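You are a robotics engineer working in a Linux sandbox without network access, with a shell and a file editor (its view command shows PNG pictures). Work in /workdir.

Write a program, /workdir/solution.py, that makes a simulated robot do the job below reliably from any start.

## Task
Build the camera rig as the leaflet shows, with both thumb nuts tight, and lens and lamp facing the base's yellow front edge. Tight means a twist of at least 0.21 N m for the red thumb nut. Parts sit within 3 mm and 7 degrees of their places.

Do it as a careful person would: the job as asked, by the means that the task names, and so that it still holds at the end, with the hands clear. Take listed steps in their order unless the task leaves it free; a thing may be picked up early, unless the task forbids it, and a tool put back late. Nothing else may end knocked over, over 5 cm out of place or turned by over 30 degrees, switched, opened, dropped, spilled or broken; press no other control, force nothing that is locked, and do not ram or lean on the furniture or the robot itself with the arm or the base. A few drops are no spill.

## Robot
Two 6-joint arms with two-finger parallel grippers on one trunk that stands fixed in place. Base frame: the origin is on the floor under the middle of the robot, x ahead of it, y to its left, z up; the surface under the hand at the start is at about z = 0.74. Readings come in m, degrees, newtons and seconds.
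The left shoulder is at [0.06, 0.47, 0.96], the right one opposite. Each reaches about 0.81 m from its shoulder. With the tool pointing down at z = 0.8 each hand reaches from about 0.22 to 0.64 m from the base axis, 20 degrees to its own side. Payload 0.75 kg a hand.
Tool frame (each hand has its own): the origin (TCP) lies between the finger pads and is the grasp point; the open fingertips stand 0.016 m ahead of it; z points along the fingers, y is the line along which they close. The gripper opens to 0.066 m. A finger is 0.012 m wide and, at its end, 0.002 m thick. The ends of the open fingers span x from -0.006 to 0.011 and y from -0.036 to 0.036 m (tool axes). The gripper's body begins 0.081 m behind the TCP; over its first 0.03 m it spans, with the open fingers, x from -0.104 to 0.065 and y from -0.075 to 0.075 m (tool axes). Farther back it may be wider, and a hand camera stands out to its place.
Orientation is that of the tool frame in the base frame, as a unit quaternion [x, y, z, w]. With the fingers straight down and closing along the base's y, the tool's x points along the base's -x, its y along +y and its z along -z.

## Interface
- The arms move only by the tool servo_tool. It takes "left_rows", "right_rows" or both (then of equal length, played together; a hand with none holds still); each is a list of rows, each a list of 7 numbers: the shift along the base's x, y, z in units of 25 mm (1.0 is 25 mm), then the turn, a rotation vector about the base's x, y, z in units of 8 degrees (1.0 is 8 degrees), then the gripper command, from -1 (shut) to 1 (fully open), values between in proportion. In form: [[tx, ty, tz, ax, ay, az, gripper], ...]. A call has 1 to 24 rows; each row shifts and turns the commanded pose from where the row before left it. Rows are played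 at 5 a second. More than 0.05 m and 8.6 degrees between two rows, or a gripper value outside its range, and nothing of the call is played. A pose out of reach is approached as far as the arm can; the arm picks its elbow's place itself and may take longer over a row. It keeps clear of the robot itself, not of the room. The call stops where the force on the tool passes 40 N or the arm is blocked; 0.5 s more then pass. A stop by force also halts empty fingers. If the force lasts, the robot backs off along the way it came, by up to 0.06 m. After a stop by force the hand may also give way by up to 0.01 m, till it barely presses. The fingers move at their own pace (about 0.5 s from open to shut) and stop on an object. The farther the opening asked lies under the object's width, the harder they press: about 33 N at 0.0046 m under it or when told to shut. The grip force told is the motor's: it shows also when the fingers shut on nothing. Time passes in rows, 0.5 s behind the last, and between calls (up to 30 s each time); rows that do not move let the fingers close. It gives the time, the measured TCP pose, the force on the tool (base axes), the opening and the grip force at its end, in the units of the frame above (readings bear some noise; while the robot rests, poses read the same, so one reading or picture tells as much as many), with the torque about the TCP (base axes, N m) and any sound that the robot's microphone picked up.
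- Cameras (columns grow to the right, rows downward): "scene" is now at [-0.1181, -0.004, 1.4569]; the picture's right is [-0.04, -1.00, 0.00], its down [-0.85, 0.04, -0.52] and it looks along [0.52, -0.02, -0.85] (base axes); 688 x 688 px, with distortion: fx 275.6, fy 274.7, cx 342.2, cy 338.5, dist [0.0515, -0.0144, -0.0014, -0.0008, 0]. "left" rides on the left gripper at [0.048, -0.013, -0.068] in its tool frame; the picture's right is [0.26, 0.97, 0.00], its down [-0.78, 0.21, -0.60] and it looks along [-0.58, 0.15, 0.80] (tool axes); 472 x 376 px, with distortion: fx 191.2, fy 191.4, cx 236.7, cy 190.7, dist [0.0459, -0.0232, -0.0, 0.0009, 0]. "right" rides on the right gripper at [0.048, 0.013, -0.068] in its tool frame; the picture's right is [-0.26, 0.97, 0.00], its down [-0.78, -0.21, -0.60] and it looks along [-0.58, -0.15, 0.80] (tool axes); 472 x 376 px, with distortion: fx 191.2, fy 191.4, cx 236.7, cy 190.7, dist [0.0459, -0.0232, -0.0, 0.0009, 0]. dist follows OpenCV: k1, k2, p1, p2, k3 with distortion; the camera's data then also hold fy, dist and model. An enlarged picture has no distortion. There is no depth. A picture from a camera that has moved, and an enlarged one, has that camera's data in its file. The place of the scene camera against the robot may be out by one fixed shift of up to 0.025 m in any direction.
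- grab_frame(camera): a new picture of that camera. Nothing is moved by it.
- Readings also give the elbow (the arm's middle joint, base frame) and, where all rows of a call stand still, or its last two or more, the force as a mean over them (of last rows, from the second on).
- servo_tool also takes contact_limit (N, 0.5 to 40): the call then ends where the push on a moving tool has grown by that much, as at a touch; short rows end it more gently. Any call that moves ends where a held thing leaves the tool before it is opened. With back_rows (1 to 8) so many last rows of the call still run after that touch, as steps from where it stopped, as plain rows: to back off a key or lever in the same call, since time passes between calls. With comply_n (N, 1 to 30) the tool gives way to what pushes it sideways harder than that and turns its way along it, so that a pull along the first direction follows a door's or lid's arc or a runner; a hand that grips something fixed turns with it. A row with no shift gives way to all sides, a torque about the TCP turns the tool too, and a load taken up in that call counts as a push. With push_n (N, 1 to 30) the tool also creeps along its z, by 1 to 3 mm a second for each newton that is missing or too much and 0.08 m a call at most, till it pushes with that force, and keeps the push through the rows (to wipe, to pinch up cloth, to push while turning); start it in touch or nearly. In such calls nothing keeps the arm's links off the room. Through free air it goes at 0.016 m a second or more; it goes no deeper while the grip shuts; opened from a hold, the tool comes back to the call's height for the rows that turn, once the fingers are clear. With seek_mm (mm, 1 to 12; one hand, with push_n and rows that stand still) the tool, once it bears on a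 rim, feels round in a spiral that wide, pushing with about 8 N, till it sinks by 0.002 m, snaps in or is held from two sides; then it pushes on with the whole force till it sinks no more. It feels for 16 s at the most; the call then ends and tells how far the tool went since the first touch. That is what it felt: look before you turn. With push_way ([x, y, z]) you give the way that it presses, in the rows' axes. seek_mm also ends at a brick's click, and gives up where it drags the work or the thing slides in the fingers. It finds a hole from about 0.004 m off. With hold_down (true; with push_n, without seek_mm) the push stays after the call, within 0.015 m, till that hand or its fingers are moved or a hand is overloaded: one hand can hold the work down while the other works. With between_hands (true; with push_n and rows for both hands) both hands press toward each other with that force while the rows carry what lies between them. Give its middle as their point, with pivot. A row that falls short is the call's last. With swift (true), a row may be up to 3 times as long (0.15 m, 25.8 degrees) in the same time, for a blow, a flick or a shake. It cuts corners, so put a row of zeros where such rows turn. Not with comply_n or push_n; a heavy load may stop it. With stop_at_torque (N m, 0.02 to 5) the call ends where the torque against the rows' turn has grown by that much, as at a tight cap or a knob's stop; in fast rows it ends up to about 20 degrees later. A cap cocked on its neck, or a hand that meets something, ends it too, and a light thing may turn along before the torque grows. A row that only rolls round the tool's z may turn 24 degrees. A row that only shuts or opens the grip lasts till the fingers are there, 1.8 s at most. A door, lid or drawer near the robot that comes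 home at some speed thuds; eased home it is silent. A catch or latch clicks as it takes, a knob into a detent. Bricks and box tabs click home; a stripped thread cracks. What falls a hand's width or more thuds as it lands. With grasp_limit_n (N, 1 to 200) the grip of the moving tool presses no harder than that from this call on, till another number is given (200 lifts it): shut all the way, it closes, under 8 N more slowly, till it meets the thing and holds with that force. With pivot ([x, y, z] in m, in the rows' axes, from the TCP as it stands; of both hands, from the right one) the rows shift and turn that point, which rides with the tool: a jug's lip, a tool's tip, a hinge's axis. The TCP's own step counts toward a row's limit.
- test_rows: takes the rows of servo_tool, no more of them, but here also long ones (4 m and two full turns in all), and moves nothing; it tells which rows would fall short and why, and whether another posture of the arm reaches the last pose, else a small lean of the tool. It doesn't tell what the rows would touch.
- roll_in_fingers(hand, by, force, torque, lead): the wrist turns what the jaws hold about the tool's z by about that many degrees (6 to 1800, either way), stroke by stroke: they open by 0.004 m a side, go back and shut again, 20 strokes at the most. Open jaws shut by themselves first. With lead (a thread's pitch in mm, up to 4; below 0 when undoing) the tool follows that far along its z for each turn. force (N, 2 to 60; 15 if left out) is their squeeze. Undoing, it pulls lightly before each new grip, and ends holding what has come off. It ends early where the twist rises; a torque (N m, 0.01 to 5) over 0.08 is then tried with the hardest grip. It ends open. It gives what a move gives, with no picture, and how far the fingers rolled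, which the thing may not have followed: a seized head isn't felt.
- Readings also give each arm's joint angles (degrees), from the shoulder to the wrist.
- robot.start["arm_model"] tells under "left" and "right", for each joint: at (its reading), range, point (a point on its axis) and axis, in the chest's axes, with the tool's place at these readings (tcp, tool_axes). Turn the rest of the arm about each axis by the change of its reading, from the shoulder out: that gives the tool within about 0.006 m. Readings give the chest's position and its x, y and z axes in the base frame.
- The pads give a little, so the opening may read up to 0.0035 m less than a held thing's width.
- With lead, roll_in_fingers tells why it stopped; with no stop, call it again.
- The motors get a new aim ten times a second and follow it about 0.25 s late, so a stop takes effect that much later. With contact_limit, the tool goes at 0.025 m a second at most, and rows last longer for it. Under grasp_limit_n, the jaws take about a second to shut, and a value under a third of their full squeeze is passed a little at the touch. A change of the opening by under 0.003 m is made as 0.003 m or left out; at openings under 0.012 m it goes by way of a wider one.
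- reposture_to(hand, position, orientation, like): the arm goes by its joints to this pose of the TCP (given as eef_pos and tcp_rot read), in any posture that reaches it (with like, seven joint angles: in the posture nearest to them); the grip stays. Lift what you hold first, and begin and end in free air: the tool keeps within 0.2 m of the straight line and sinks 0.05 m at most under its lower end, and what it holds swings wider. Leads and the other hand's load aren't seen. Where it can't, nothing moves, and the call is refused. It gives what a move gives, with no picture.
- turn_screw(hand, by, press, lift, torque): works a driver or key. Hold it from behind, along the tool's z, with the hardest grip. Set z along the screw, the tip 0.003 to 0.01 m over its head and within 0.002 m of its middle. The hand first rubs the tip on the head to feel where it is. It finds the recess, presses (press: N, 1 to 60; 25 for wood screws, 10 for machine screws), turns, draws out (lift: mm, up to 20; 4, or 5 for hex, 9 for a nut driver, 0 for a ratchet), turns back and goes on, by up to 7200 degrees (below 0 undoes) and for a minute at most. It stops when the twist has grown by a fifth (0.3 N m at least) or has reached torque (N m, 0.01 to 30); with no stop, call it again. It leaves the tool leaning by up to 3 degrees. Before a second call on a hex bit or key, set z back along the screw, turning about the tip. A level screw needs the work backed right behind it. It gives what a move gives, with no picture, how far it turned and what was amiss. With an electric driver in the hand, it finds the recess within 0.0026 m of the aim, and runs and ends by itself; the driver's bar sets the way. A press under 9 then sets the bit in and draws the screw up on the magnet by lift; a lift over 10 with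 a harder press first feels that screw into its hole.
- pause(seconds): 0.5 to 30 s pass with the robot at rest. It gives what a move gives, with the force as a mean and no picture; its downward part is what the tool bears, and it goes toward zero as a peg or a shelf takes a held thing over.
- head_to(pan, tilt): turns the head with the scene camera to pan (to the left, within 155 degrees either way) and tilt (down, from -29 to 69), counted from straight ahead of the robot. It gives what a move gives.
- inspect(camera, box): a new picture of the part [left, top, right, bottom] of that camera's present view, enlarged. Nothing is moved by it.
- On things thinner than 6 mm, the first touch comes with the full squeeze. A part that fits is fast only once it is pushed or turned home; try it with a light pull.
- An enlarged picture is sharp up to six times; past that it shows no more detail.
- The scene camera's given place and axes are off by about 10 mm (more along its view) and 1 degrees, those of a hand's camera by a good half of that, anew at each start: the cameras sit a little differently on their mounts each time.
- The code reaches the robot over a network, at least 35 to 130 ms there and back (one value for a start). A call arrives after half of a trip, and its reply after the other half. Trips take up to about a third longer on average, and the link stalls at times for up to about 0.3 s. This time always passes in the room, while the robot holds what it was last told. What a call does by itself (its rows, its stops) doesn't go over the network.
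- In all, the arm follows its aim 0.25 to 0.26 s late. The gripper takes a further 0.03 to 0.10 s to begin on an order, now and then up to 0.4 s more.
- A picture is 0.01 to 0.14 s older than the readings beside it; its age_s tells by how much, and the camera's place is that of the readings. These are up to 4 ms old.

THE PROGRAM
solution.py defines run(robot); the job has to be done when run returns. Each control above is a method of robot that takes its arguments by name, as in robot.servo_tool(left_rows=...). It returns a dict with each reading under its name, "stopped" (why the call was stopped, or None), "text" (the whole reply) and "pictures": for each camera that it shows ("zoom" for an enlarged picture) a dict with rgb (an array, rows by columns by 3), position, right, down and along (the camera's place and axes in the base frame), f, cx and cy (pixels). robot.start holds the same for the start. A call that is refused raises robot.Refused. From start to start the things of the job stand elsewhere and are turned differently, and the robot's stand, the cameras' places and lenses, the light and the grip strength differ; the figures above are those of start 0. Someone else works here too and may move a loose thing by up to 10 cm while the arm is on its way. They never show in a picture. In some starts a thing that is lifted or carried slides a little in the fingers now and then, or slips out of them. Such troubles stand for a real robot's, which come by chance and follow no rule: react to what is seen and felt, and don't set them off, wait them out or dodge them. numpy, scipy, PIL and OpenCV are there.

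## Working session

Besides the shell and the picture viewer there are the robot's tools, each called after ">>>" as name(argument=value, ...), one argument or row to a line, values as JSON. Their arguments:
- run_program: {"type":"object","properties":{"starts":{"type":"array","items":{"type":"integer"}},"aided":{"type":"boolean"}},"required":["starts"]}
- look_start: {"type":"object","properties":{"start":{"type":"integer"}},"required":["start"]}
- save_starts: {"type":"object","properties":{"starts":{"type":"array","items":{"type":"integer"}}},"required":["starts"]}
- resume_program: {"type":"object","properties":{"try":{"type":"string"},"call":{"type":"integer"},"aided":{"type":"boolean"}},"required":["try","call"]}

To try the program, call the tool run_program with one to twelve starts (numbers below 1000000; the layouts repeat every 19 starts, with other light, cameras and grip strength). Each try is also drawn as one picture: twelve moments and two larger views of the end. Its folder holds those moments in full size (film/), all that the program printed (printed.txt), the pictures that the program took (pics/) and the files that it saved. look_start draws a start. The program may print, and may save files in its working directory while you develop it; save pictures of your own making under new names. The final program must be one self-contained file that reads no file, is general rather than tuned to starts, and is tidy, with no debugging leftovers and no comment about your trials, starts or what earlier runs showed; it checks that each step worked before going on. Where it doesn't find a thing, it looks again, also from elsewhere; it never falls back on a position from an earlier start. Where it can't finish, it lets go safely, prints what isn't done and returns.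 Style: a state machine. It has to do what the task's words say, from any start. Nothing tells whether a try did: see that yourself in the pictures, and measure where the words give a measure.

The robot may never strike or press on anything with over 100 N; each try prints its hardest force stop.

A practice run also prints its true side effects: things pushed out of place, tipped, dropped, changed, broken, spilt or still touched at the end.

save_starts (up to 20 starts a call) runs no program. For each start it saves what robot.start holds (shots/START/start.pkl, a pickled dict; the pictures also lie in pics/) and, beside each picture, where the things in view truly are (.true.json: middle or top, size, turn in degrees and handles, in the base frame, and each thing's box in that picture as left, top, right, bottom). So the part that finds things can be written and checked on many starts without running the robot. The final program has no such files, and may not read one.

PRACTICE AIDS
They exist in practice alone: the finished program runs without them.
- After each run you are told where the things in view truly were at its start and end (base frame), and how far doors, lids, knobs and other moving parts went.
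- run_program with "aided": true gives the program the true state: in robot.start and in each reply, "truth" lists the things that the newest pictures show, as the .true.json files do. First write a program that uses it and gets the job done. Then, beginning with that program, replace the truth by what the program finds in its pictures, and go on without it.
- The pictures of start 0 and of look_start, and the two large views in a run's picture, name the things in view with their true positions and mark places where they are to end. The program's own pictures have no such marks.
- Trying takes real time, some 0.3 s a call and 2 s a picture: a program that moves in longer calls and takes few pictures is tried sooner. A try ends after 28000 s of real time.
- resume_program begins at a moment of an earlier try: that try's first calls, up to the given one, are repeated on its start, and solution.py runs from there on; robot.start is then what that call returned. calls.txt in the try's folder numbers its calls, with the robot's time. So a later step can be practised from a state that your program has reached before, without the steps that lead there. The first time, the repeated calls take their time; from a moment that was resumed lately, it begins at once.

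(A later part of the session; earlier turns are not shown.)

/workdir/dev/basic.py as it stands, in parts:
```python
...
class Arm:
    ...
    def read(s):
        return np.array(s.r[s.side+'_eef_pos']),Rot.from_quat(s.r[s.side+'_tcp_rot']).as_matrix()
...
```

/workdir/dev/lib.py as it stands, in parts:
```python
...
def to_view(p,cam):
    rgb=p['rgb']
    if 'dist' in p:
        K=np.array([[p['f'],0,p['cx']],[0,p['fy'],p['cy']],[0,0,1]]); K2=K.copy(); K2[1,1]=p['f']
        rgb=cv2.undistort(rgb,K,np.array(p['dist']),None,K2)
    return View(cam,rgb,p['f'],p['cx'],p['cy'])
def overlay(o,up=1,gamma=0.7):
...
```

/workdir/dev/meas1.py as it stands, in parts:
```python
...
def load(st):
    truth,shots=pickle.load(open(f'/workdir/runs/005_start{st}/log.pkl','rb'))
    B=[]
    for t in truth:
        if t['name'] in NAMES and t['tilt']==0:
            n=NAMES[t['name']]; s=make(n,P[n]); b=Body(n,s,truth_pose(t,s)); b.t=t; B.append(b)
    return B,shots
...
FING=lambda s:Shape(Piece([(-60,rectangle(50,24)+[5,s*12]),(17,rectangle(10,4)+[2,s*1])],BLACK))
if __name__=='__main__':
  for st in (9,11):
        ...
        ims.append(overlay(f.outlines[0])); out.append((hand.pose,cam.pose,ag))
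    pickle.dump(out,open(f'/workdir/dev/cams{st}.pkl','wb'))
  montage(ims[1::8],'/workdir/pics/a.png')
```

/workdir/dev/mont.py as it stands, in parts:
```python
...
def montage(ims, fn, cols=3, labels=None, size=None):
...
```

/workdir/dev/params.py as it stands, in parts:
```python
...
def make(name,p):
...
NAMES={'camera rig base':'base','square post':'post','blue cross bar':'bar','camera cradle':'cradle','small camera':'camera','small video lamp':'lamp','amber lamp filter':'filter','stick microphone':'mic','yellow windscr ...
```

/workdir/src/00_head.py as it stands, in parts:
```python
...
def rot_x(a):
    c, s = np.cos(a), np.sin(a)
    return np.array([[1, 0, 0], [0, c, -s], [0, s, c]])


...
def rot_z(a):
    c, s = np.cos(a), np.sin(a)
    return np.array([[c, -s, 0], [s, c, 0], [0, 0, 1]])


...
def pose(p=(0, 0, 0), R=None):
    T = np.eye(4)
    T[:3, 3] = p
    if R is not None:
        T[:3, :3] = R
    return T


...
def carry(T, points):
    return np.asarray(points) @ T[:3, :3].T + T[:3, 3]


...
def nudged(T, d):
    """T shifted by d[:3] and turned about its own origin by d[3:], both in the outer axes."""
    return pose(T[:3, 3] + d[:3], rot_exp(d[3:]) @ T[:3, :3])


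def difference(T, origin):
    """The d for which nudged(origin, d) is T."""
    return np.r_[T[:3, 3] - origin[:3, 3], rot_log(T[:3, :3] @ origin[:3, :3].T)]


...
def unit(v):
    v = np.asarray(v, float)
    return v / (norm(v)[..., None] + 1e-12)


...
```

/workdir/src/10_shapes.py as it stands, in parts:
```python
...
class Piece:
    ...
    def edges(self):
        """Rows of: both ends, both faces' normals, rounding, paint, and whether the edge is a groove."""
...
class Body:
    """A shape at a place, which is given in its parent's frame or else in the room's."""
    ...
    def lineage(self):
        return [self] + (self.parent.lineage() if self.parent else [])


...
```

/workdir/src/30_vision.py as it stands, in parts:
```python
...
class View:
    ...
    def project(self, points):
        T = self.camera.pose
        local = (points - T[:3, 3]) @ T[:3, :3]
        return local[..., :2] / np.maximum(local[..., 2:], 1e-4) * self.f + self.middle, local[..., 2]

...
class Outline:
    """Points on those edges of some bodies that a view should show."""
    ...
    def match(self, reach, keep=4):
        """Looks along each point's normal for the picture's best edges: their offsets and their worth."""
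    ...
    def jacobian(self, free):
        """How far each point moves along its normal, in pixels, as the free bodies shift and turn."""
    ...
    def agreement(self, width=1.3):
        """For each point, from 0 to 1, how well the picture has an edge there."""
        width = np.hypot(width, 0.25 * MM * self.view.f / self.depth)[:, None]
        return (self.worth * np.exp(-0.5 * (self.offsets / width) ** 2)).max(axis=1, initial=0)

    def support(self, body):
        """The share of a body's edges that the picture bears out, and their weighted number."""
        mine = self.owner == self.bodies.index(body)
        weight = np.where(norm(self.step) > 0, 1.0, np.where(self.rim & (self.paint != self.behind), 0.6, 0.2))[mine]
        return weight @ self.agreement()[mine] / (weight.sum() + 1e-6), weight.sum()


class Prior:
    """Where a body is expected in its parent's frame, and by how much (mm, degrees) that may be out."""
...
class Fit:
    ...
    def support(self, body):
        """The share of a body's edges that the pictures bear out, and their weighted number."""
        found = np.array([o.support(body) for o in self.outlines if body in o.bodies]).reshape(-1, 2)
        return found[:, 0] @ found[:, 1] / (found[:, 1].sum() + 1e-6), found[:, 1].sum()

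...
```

View /workdir/pics/a.png

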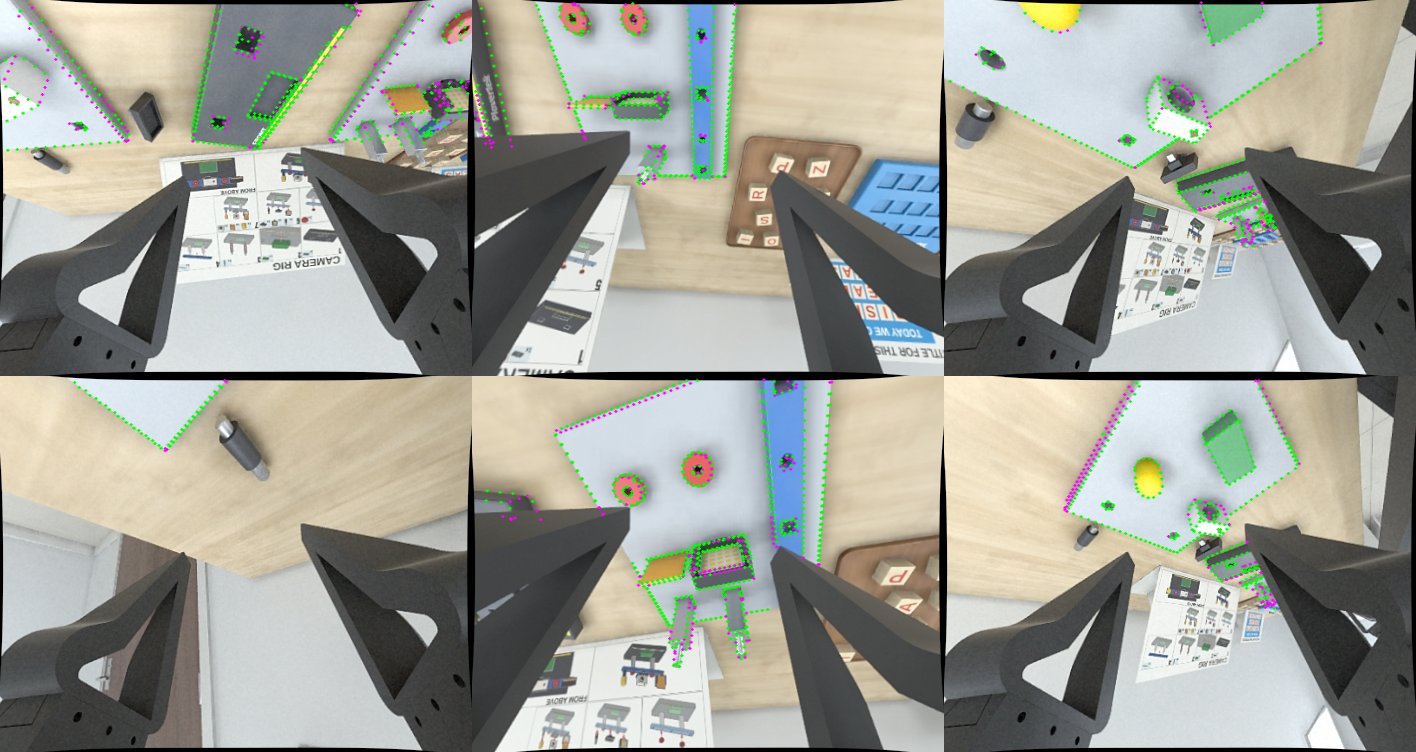

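```bash
cd /workdir/dev; cat > meas2.py <<'EOF'
from meas1 import *
import copy
def pts_of(shape,o,m,T):
    e=shape.edges[o.source[m,0].astype(int)]; sh=o.source[m,1:2]
    p=e[:,:3]+(e[:,3:6]-e[:,:3])*sh; bt=e[:,6:9]+e[:,9:12]
    eye=carry(inv(T),o.view.camera.pose[:3,3]); out=unit(np.cross(e[:,3:6]-e[:,:3],eye-p))
    out=np.where(o.rim[m,None],out*np.sign(dot(out,bt))[:,None],unit(bt))
    return carry(T,p-e[:,12:13]*bt/(1+dot(e[:,6:9],e[:,9:12]))[:,None]+e[:,12:13]*out)
def bundle(S,P,make,priors,its,sig=2.0,fixed=(),anchor=None):
    """S: list of (view,bodies,scene)"""
    keys=[(n,k) for n in P for k in P[n] if (n,k) not in fixed]; P0=anchor or copy.deepcopy(P)
    free=[p.body for p in priors]; nb=6*len(free); N=nb+len(keys)+1
    for reach,width in its:
        shapes={n:make(n,P[n]) for n in P}
        ds={(n,k):make(n,{**P[n],k:P[n][k]+0.05}) for n,k in keys}
        for v,B,scene in S:
            for b in scene:
                if b.name in shapes: b.shape=shapes[b.name]
        H=np.zeros((N,N)); g=np.zeros(N); ag=[]; outs=[]
        for v,B,scene in S:
            o=Outline(v,B,scene,5.0,300).match(reach); outs.append(o)
            if not len(o.points): continue
            loc=[b for b in free if b in v.camera.lineage() or any(b in x.lineage() for i,x in enumerate(B) if (o.owner==i).any())]
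            J=o.jacobian(loc); idx=[6*free.index(b)+j for b in loc for j in range(6)]; cols={}
            for i,b in enumerate(B):
                m=o.owner==i
                if not m.any() or b.name not in P: continue
                u0=v.project(pts_of(b.shape,o,m,b.pose))[0]
                for k in P[b.name]:
                    if (b.name,k) in ds:
                        c=cols.setdefault(nb+keys.index((b.name,k)),np.zeros(len(m)))
                        c[m]=dot(v.project(pts_of(ds[b.name,k],o,m,b.pose))[0]-u0,o.normals[m])/0.05
            cols[N-1]=np.sign(o.step.mean(1))*-1.0
            J=np.c_[J,np.array(list(cols.values())).T]; idx+=list(cols)
            sc=v.f/o.depth*MM
            sh=o.worth*np.exp(-0.5*o.offsets**2/((width*sc)[:,None]**2+0.8**2)); sh*=(1/(1.2**2+(0.3*sc)**2))[:,None]/(sh.sum(1,keepdims=True)+0.25)
            H[np.ix_(idx,idx)]+=J.T@(J*sh.sum(1)[:,None]); g[idx]+=J.T@(sh*o.offsets).sum(1); ag.append(o.agreement().mean())
        for k,p in enumerate(priors):
            H[6*k:6*k+6,6*k:6*k+6]+=p.weight; g[6*k:6*k+6]-=p.weight@difference(p.body.local,p.at)
        for i,(n,k) in enumerate(keys):
            H[nb+i,nb+i]+=1/sig**2; g[nb+i]-=(P[n][k]-P0[n][k])/sig**2
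        H[-1,-1]+=1
        d=np.linalg.solve(H,g)*1.3
        for k,b in enumerate(free): b.local=nudged(b.local,d[6*k:6*k+6])
        for i,(n,k) in enumerate(keys): P[n][k]=max(P[n][k]+d[nb+i],0.05) if k in('r','c','hc','rc','pc') else P[n][k]+d[nb+i]
        print('agree %.3f bias %.2f'%(np.mean(ag),d[-1]),end='; ')
    sd=np.sqrt(np.diag(np.linalg.inv(H)))[nb:]; print()
    for n in P: print(n,' '.join('%s=%.1f%s'%(k,P[n][k],'?' if (n,k) in keys and sd[keys.index((n,k))]>0.3 else '') for k in P[n]))
    return outs
def build():
    S=[];priors=[];tags=[]
    for st in (9,11):
        B,shots=load(st); cams=pickle.load(open(f'cams{st}.pkl','rb'))
        truth,_=pickle.load(open(f'/workdir/runs/005_start{st}/log.pkl','rb'))
        for b in B: priors.append(Prior(b,[1,1,0.1] if b.name not in('post','lamp','filter','cradle','mic') else [1,1,0.4],[0.05,0.05,1] if b.name not in('post','lamp','filter','cradle','mic') else [1,1,1]))
        V=[]
        for s,(hp,cp,ag) in zip(shots,cams):
            hand=Body('hand',None,hp); cam=Body('cam',None,inv(hp)@cp,hand); priors.append(Prior(hand,10,3))
            fing=[Body('f',FING(k),pose((0,k*0.033,0)),hand) for k in(-1,1)]
            V.append((s,cam,fing))
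        for t in truth:
            if t['tilt']:
                n=NAMES[t['name']]; sh=make(n,P[n]); best=(-1,)
                vs=[(to_view(s['zoom'],cam),fing) for s,cam,fing in V if s['name']==t['name']]
                for yaw in np.arange(0,360,90)+t['yaw']:
                    R=rot_z(yaw*DEG)@rot_x(t['tilt']*DEG); b=Body(n,sh,pose(np.array(t['centre'])-R@sh.centre,R))
                    f=Fit([(v,[b]) for v,_ in vs],[Prior(b,3,5)],B+[b,table],((4,8),(2,8),(2,5),(1,5)))
                    if f.support(b)[0]>best[0]: best=(f.support(b)[0],b,yaw)
                print(n,best[0],best[2]); B.append(best[1]); priors.append(Prior(best[1],3,5))
        for s,cam,fing in V:
            for k in('full','zoom'):
                S.append((to_view(s[k],cam),B,B+[table]+fing)); tags.append((st,NAMES[s['name']],k))
    return S,priors,tags
if __name__=='__main__':
    if os.path.exists('over.py'): exec(open('over.py').read())
    S,priors,tags=build()
    outs=bundle(S,P,make,priors,[(12,1.5),(10,1.2),(8,1.0),(8,.8),(6,.6),(6,.5),(6,.4),(5,.3),(5,.25),(5,.2),(5,.2),(5,.2)])
    pickle.dump((P,[(t,overlay(o)) for t,o in zip(tags,outs) if t[2]=='zoom']),open('meas.pkl','wb'))
EOF
time python3 meas2.py; cat > showm.py <<'EOF'
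import sys,pickle; from mont import *
P,L=pickle.load(open('/workdir/dev/meas.pkl','rb')); ims=[]
for a in sys.argv[1:]:
    st,n,k=a.split(':'); ims.append([im for t,im in L if t[0]==int(st) and t[1]==n][int(k)])
montage(ims,'/workdir/pics/a.png')
EOF
python3 showm.py 9:lamp:0 9:lamp:1 9:lamp:2 11:cradle:0 11:cradle:2 9:cradle:1 11:camera:1 11:mic:0 9:nut:1
```

```text
cradle 0.5022376697422707 176.0
mic 0.39435602088848837 91.0
agree 0.591 bias 0.48; agree 0.677 bias 0.43; agree 0.708 bias 0.40; agree 0.716 bias 0.38; agree 0.722 bias 0.37; agree 0.727 bias 0.36; agree 0.731 bias 0.36; agree 0.734 bias 0.35; agree 0.737 bias 0.34; agree 0.738 bias 0.33; agree 0.739 bias 0.33; agree 0.740 bias 0.33; 
base r=2.2 hx=62.0 hy=30.3 hs=21.5 hc=0.3 hd=20.2? py=-33.9 pw=72.9 pd=45.0 pc=0.3 pz=9.9 sx=200.3? sy=-59.3 sw=6.0
tray1 c=0.5 hs=24.5 hc=0.1 fw=54.3 fd=6.7 ly=14.0?
tray2 c=0.2 hs=16.2 hc=0.1 ms=14.8
bar r=0.1 ex=114.5 hx=62.2 hs=13.0 hc=0.1 rs=9.7 rc=0.1
post r=0.9 h=85.0 d=7.6 c=0.8
nut hub=19.0 hh=5.0 flat=28.1 c=1.1 top=25.5 hole=8.5
lamp r=2.5 peg=12.0? nw=20.0? nd=22.1? nh=7.9 w=58.6 d=16.3 by=3.2 rt=67.7 rw=3.4 ro=29.2 rd=8.2 lw=8.3 ld=0.0 fh=4.7 pw=41.9 ph=41.9 pz=45.7
filter r=1.0 w=50.4 d=4.0 h=61.8?
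cradle r=0.8 peg=11.5 ph=12.0 nw=24.0 nd=22.8 nh=11.8 pw=57.5 pd=29.2 pc=1.2 pz=9.2
camera r=1.1 d=28.3 h=45.0 lx=8.2 lz=28.0 ld=26.1 ll=8.3 bx=-16.2 bd=7.9 bh=1.6
mic peg=11.8 ph=12.0 bh=40.5 hd=15.8 hc=1.9
windscreen r1=3.7 r2=12.3? d=32.1 h=43.0?
battery r=2.2 w=70.7 d=38.4 h=24.4
real	0m54.599s
user	0m52.944s
sys	0m0.782s
```

View /workdir/pics/a.png

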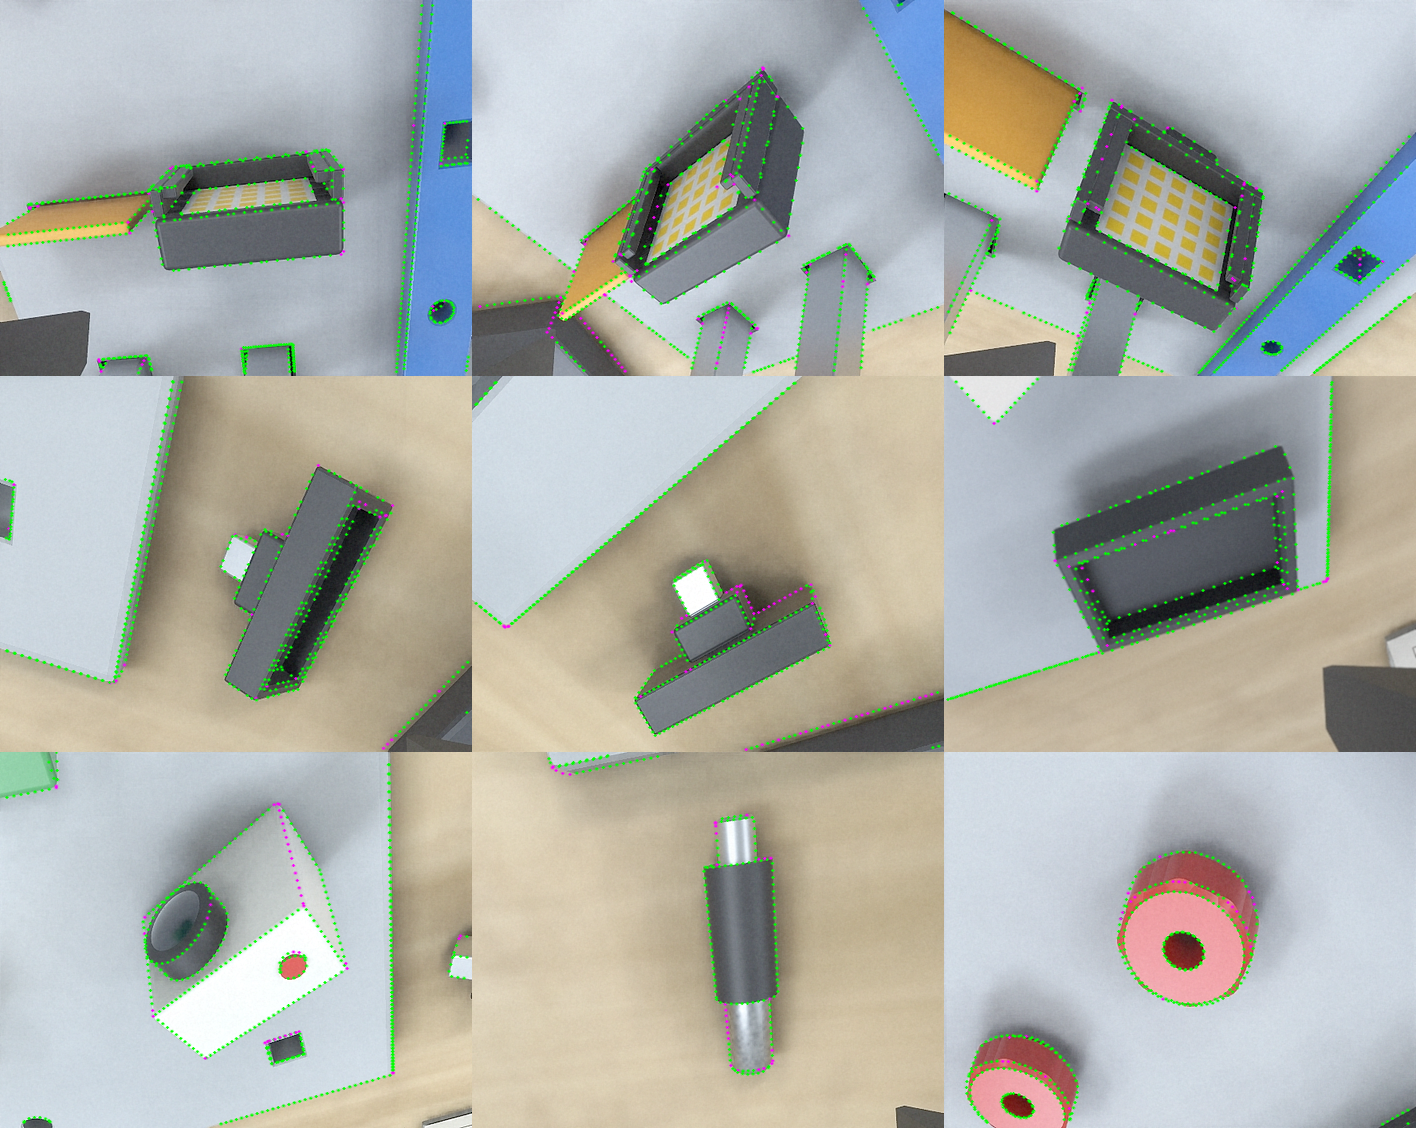

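```bash
cd /workdir; ls; wc -l src/* dev/*.py; ls runs
```

```text
dev
pics
runs
shots
solution.py
src
start0
  104 src/00_head.py
  163 src/10_shapes.py
  309 src/30_vision.py
   16 dev/an1.py
   16 dev/an2.py
   50 dev/basic.py
   22 dev/lib.py
   28 dev/meas1.py
   78 dev/meas2.py
   10 dev/mont.py
   45 dev/params.py
   15 dev/plot.py
    5 dev/showm.py
  861 total
002_start0
003_start0
003_start1
003_start2
003_start3
004_start1
004_start2
005_start11
005_start9
006_start2
007_start2
```

```bash
cd /workdir; cat src/00_head.py src/10_shapes.py
```

```text
"""Builds the camera rig of the leaflet with two soft arms.

The program keeps a model of the table and fits it to the cameras' pictures by the parts' edges.
Each part is found, gripped, lined up over its seat by sight, set in and checked. A state machine
(class Job) takes the leaflet's steps in order and goes back to looking whenever a check fails.
"""
import itertools

import cv2
import numpy as np
from numpy.lib.stride_tricks import sliding_window_view
from scipy.spatial.transform import Rotation

cv2.setNumThreads(1)

MM = 0.001
DEG = np.pi / 180
TABLE_Z = 0.74
UP = np.array([0.0, 0.0, 1.0])
SIDES = ("left", "right")


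# ---------------------------------------------------------------- poses

def rot_x(a):
    c, s = np.cos(a), np.sin(a)
    return np.array([[1, 0, 0], [0, c, -s], [0, s, c]])


def rot_y(a):
    c, s = np.cos(a), np.sin(a)
    return np.array([[c, 0, s], [0, 1, 0], [-s, 0, c]])


def rot_z(a):
    c, s = np.cos(a), np.sin(a)
    return np.array([[c, -s, 0], [s, c, 0], [0, 0, 1]])


def rot_exp(w):
    return cv2.Rodrigues(np.asarray(w, float))[0]


def rot_log(R):
    return Rotation.from_matrix(R).as_rotvec()


def pose(p=(0, 0, 0), R=None):
    T = np.eye(4)
    T[:3, 3] = p
    if R is not None:
        T[:3, :3] = R
    return T


def inv(T):
    return pose(-T[:3, :3].T @ T[:3, 3], T[:3, :3].T)


def carry(T, points):
    return np.asarray(points) @ T[:3, :3].T + T[:3, 3]


def shifted(T, by):
    return pose(T[:3, 3] + by, T[:3, :3])


def nudged(T, d):
    """T shifted by d[:3] and turned about its own origin by d[3:], both in the outer axes."""
    return pose(T[:3, 3] + d[:3], rot_exp(d[3:]) @ T[:3, :3])


def difference(T, origin):
    """The d for which nudged(origin, d) is T."""
    return np.r_[T[:3, 3] - origin[:3, 3], rot_log(T[:3, :3] @ origin[:3, :3].T)]


def norm(v):
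    return np.sqrt(np.sum(np.square(v), axis=-1))


def unit(v):
    v = np.asarray(v, float)
    return v / (norm(v)[..., None] + 1e-12)


def dot(a, b):
    return np.sum(a * b, axis=-1)


def wrap(a):
    return (a + np.pi) % (2 * np.pi) - np.pi


def angle_between(a, b):
    return np.arccos(np.clip(dot(unit(a), unit(b)), -1, 1))


def turn_onto(a, b):
    """The smallest rotation that takes direction a to direction b."""
    axis = np.cross(unit(a), unit(b))
    if norm(axis) < 1e-9:
        axis = np.cross(a, [0.6, 0.8, 0.1])
    return rot_exp(unit(axis) * angle_between(a, b))


# ---------------------------------------------------------------- shapes

UNKNOWN, WOOD, GREY, SLATE, BLACK, METAL, BLUE, RED, GREEN, YELLOW, AMBER, WHITE, LEDS = range(13)
PAINT = np.array([(120, 120, 120), (190, 170, 135), (160, 170, 185), (65, 70, 80), (48, 48, 52),
                  (150, 152, 158), (55, 105, 200), (200, 45, 50), (65, 150, 95), (210, 185, 20),
                  (205, 135, 35), (215, 215, 212), (175, 170, 140)], float)


def rectangle(width, depth):
    return np.array([[1, 1], [-1, 1], [-1, -1], [1, -1]]) * [width / 2, depth / 2]


def circle(diameter, corners=24):
    a = (np.arange(corners) + 0.5) * 2 * np.pi / corners
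    return np.c_[np.cos(a), np.sin(a)] * diameter / (1 + np.cos(np.pi / corners))


class Piece:
    """A stack of outlines, given in mm: a convex block, or a hollow with its mouth on top."""

    def __init__(self, levels, paint, at=(0, 0, 0), R=None, rounded=0.0, hollow=False, through=False):
        rings = np.array([np.c_[outline, np.full(len(outline), z)] for z, outline in levels], float)
        R = np.eye(3) if R is None else R
        self.rings = (rings @ R.T + at) * MM
        self.axis, self.paint, self.rounded = R[:, 2], paint, rounded * MM
        self.hollow, self.through = hollow, through
        ahead = np.roll(self.rings, -1, axis=1)
        self.sides = unit(np.cross(ahead[1:] - self.rings[:-1], self.rings[1:] - ahead[:-1]))

    def planes(self):
        """Outward normals and offsets of the faces; a hollow leaves out its chamfer."""
        count = 1 if self.hollow else len(self.sides)
        normals = np.r_[self.sides[:count].reshape(-1, 3), [-self.axis, self.axis]]
        offsets = (self.rings[:count + 1].reshape(-1, 3) @ normals.T).max(axis=0)
        if self.hollow:
            offsets[:-2] += 0.5 * MM
            offsets[-2:] = offsets[-2] + MM * self.through, self.rings[-1, 0] @ self.axis + MM
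        return np.c_[normals, offsets]

    def edges(self):
        """Rows of: both ends, both faces' normals, rounding, paint, and whether the edge is a groove."""
        sides = -self.sides if self.hollow else self.sides
        floor = self.hollow and not self.through
        n = self.rings.shape[1]
        faces = np.r_[np.tile(self.axis if floor else -self.axis, (1, n, 1)), sides, np.tile(self.axis, (1, n, 1))]
        groove = np.zeros(self.rings.shape[:2] + (1,))
        groove[0] = floor
        around = np.dstack([self.rings, np.roll(self.rings, -1, axis=1), faces[:-1], faces[1:], groove])
        upright = np.dstack([self.rings[:-1], self.rings[1:], np.roll(sides, 1, axis=1), sides,
                             np.full(sides.shape[:2], self.hollow)])
        rows = np.r_[around.reshape(-1, 13), upright.reshape(-1, 13)]
        return np.c_[rows[:, :12], np.full(len(rows), self.rounded), np.full(len(rows), self.paint), rows[:, 12]]


def block(size, at, paint, rounded=0.0, R=None):
    outline = rectangle(*size[:2])
    return Piece([(0, outline), (size[2], outline)], paint, at, R, rounded)


def rod(profile, at, paint, R=None, corners=24, rounded=0.0):
    return Piece([(z, circle(d, corners)) for z, d in profile], paint, at, R, rounded)


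def socket(size, depth, chamfer, at, paint, through=False, R=None):
    """A hole under the point at; size is a diameter or a width and a depth."""
    def outline(more):
        return circle(size + more, 20) if np.isscalar(size) else rectangle(size[0] + more, size[1] + more)
    levels = [(-depth, outline(0)), (-chamfer, outline(0)), (0, outline(2 * chamfer))]
    return Piece(levels, paint, at, R, hollow=True, through=through)


class Shape:
    """Convex blocks less some hollows."""

    def __init__(self, *pieces):
        blocks = [p for p in pieces if not p.hollow]
        planes = [p.planes() for p in blocks + [p for p in pieces if p.hollow]]
        self.blocks = blocks
        self.planes = np.concatenate(planes).astype(np.float32)
        self.first = np.cumsum([0] + [len(p) for p in planes[:-1]])
        self.paints = np.array([p.paint for p in blocks])
        self.edges = np.concatenate([p.edges() for p in pieces])
        self.corners = np.concatenate([p.rings.reshape(-1, 3) for p in blocks])
        self.low, self.high = self.corners.min(axis=0), self.corners.max(axis=0)
        self.centre = (self.low + self.high) / 2
        self.radius = norm(self.corners - self.centre).max()

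    def cast(self, origin, rays):
        """How far each ray goes till it meets the shape, and the paint that it meets."""
        slope = self.planes[:, :3] @ rays.T.astype(np.float32)
        slope[np.abs(slope) < 1e-7] = 1e-7
        t = (self.planes[:, 3] - self.planes[:, :3] @ origin.astype(np.float32))[:, None] / slope
        enter = np.maximum.reduceat(np.where(slope < 0, t, -9), self.first)
        leave = np.minimum.reduceat(np.where(slope > 0, t, 9), self.first)
        n = len(self.paints)
        hit = enter[:n]
        for begin, end in zip(enter[n:], leave[n:]):
            hit = np.where((begin <= hit) & (hit <= end), end, hit)
        hit = np.where((hit < leave[:n]) & (hit > 0), hit, np.inf)
        return hit.min(axis=0), self.paints[hit.argmin(axis=0)]

    def distance(self, points):
        """A lower bound of each point's distance from the shape, below zero inside it."""
        outside = np.maximum.reduceat(self.planes[:, :3] @ points.T - self.planes[:, 3:], self.first)
        n = len(self.paints)
        solid = outside[:n].min(axis=0)
        return np.maximum(solid, -outside[n:].min(axis=0)) if len(outside) > n else solid

    def skin(self, spacing):
        """Points spread over the blocks' surfaces."""
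        points = []
        for piece in self.blocks:
            rings = piece.rings[:, ::max(1, piece.rings.shape[1] // 8)]
            ends = [np.broadcast_to(ring.mean(axis=0), (1,) + ring.shape) for ring in (rings[0], rings[-1])]
            rings = np.r_[ends[0], rings, ends[1]]
            ahead = np.roll(rings, -1, axis=1)
            for a, b, c, d in zip(*(r.reshape(-1, 3) for r in (rings[:-1], ahead[:-1], rings[1:], ahead[1:]))):
                u = np.linspace(0, 1, int(max(norm(b - a), norm(d - c)) / spacing) + 2)[:, None, None]
                v = np.linspace(0, 1, int(norm(c - a) / spacing) + 2)[:, None]
                points.append(((a + (b - a) * u) * (1 - v) + (c + (d - c) * u) * v).reshape(-1, 3))
        points = np.concatenate(points)
        return points[np.unique(np.round(points / (0.6 * spacing)), axis=0, return_index=True)[1]]


class Body:
    """A shape at a place, which is given in its parent's frame or else in the room's."""

    def __init__(self, name, shape=None, local=None, parent=None):
        self.name, self.shape, self.parent = name, shape, parent
        self.local = np.eye(4) if local is None else local

    @property
    def pose(self):
        return self.local if self.parent is None else self.parent.pose @ self.local

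    @property
    def centre(self):
        return carry(self.pose, self.shape.centre)

    def put(self, T, parent=None):
        self.parent = parent
        self.local = T if parent is None else inv(parent.pose) @ T

    def lineage(self):
        return [self] + (self.parent.lineage() if self.parent else [])


def cast(bodies, origin, rays):
    """For each ray: the distance to the first body that it meets, the paint there and that body's index."""
    far, paint, which = np.full(len(rays), np.inf), np.full(len(rays), UNKNOWN), np.full(len(rays), -1)
    for index, body in enumerate(bodies):
        T = body.pose
        to = carry(T, body.shape.centre) - origin
        along = rays @ to
        near = np.flatnonzero((to @ to - along ** 2 < body.shape.radius ** 2) & (along > -body.shape.radius))
        if len(near):
            t, met = body.shape.cast((origin - T[:3, 3]) @ T[:3, :3], rays[near] @ T[:3, :3])
            closer = t < far[near]
            near = near[closer]
            far[near], paint[near], which[near] = t[closer], met[closer], index
    return far, paint, which
```

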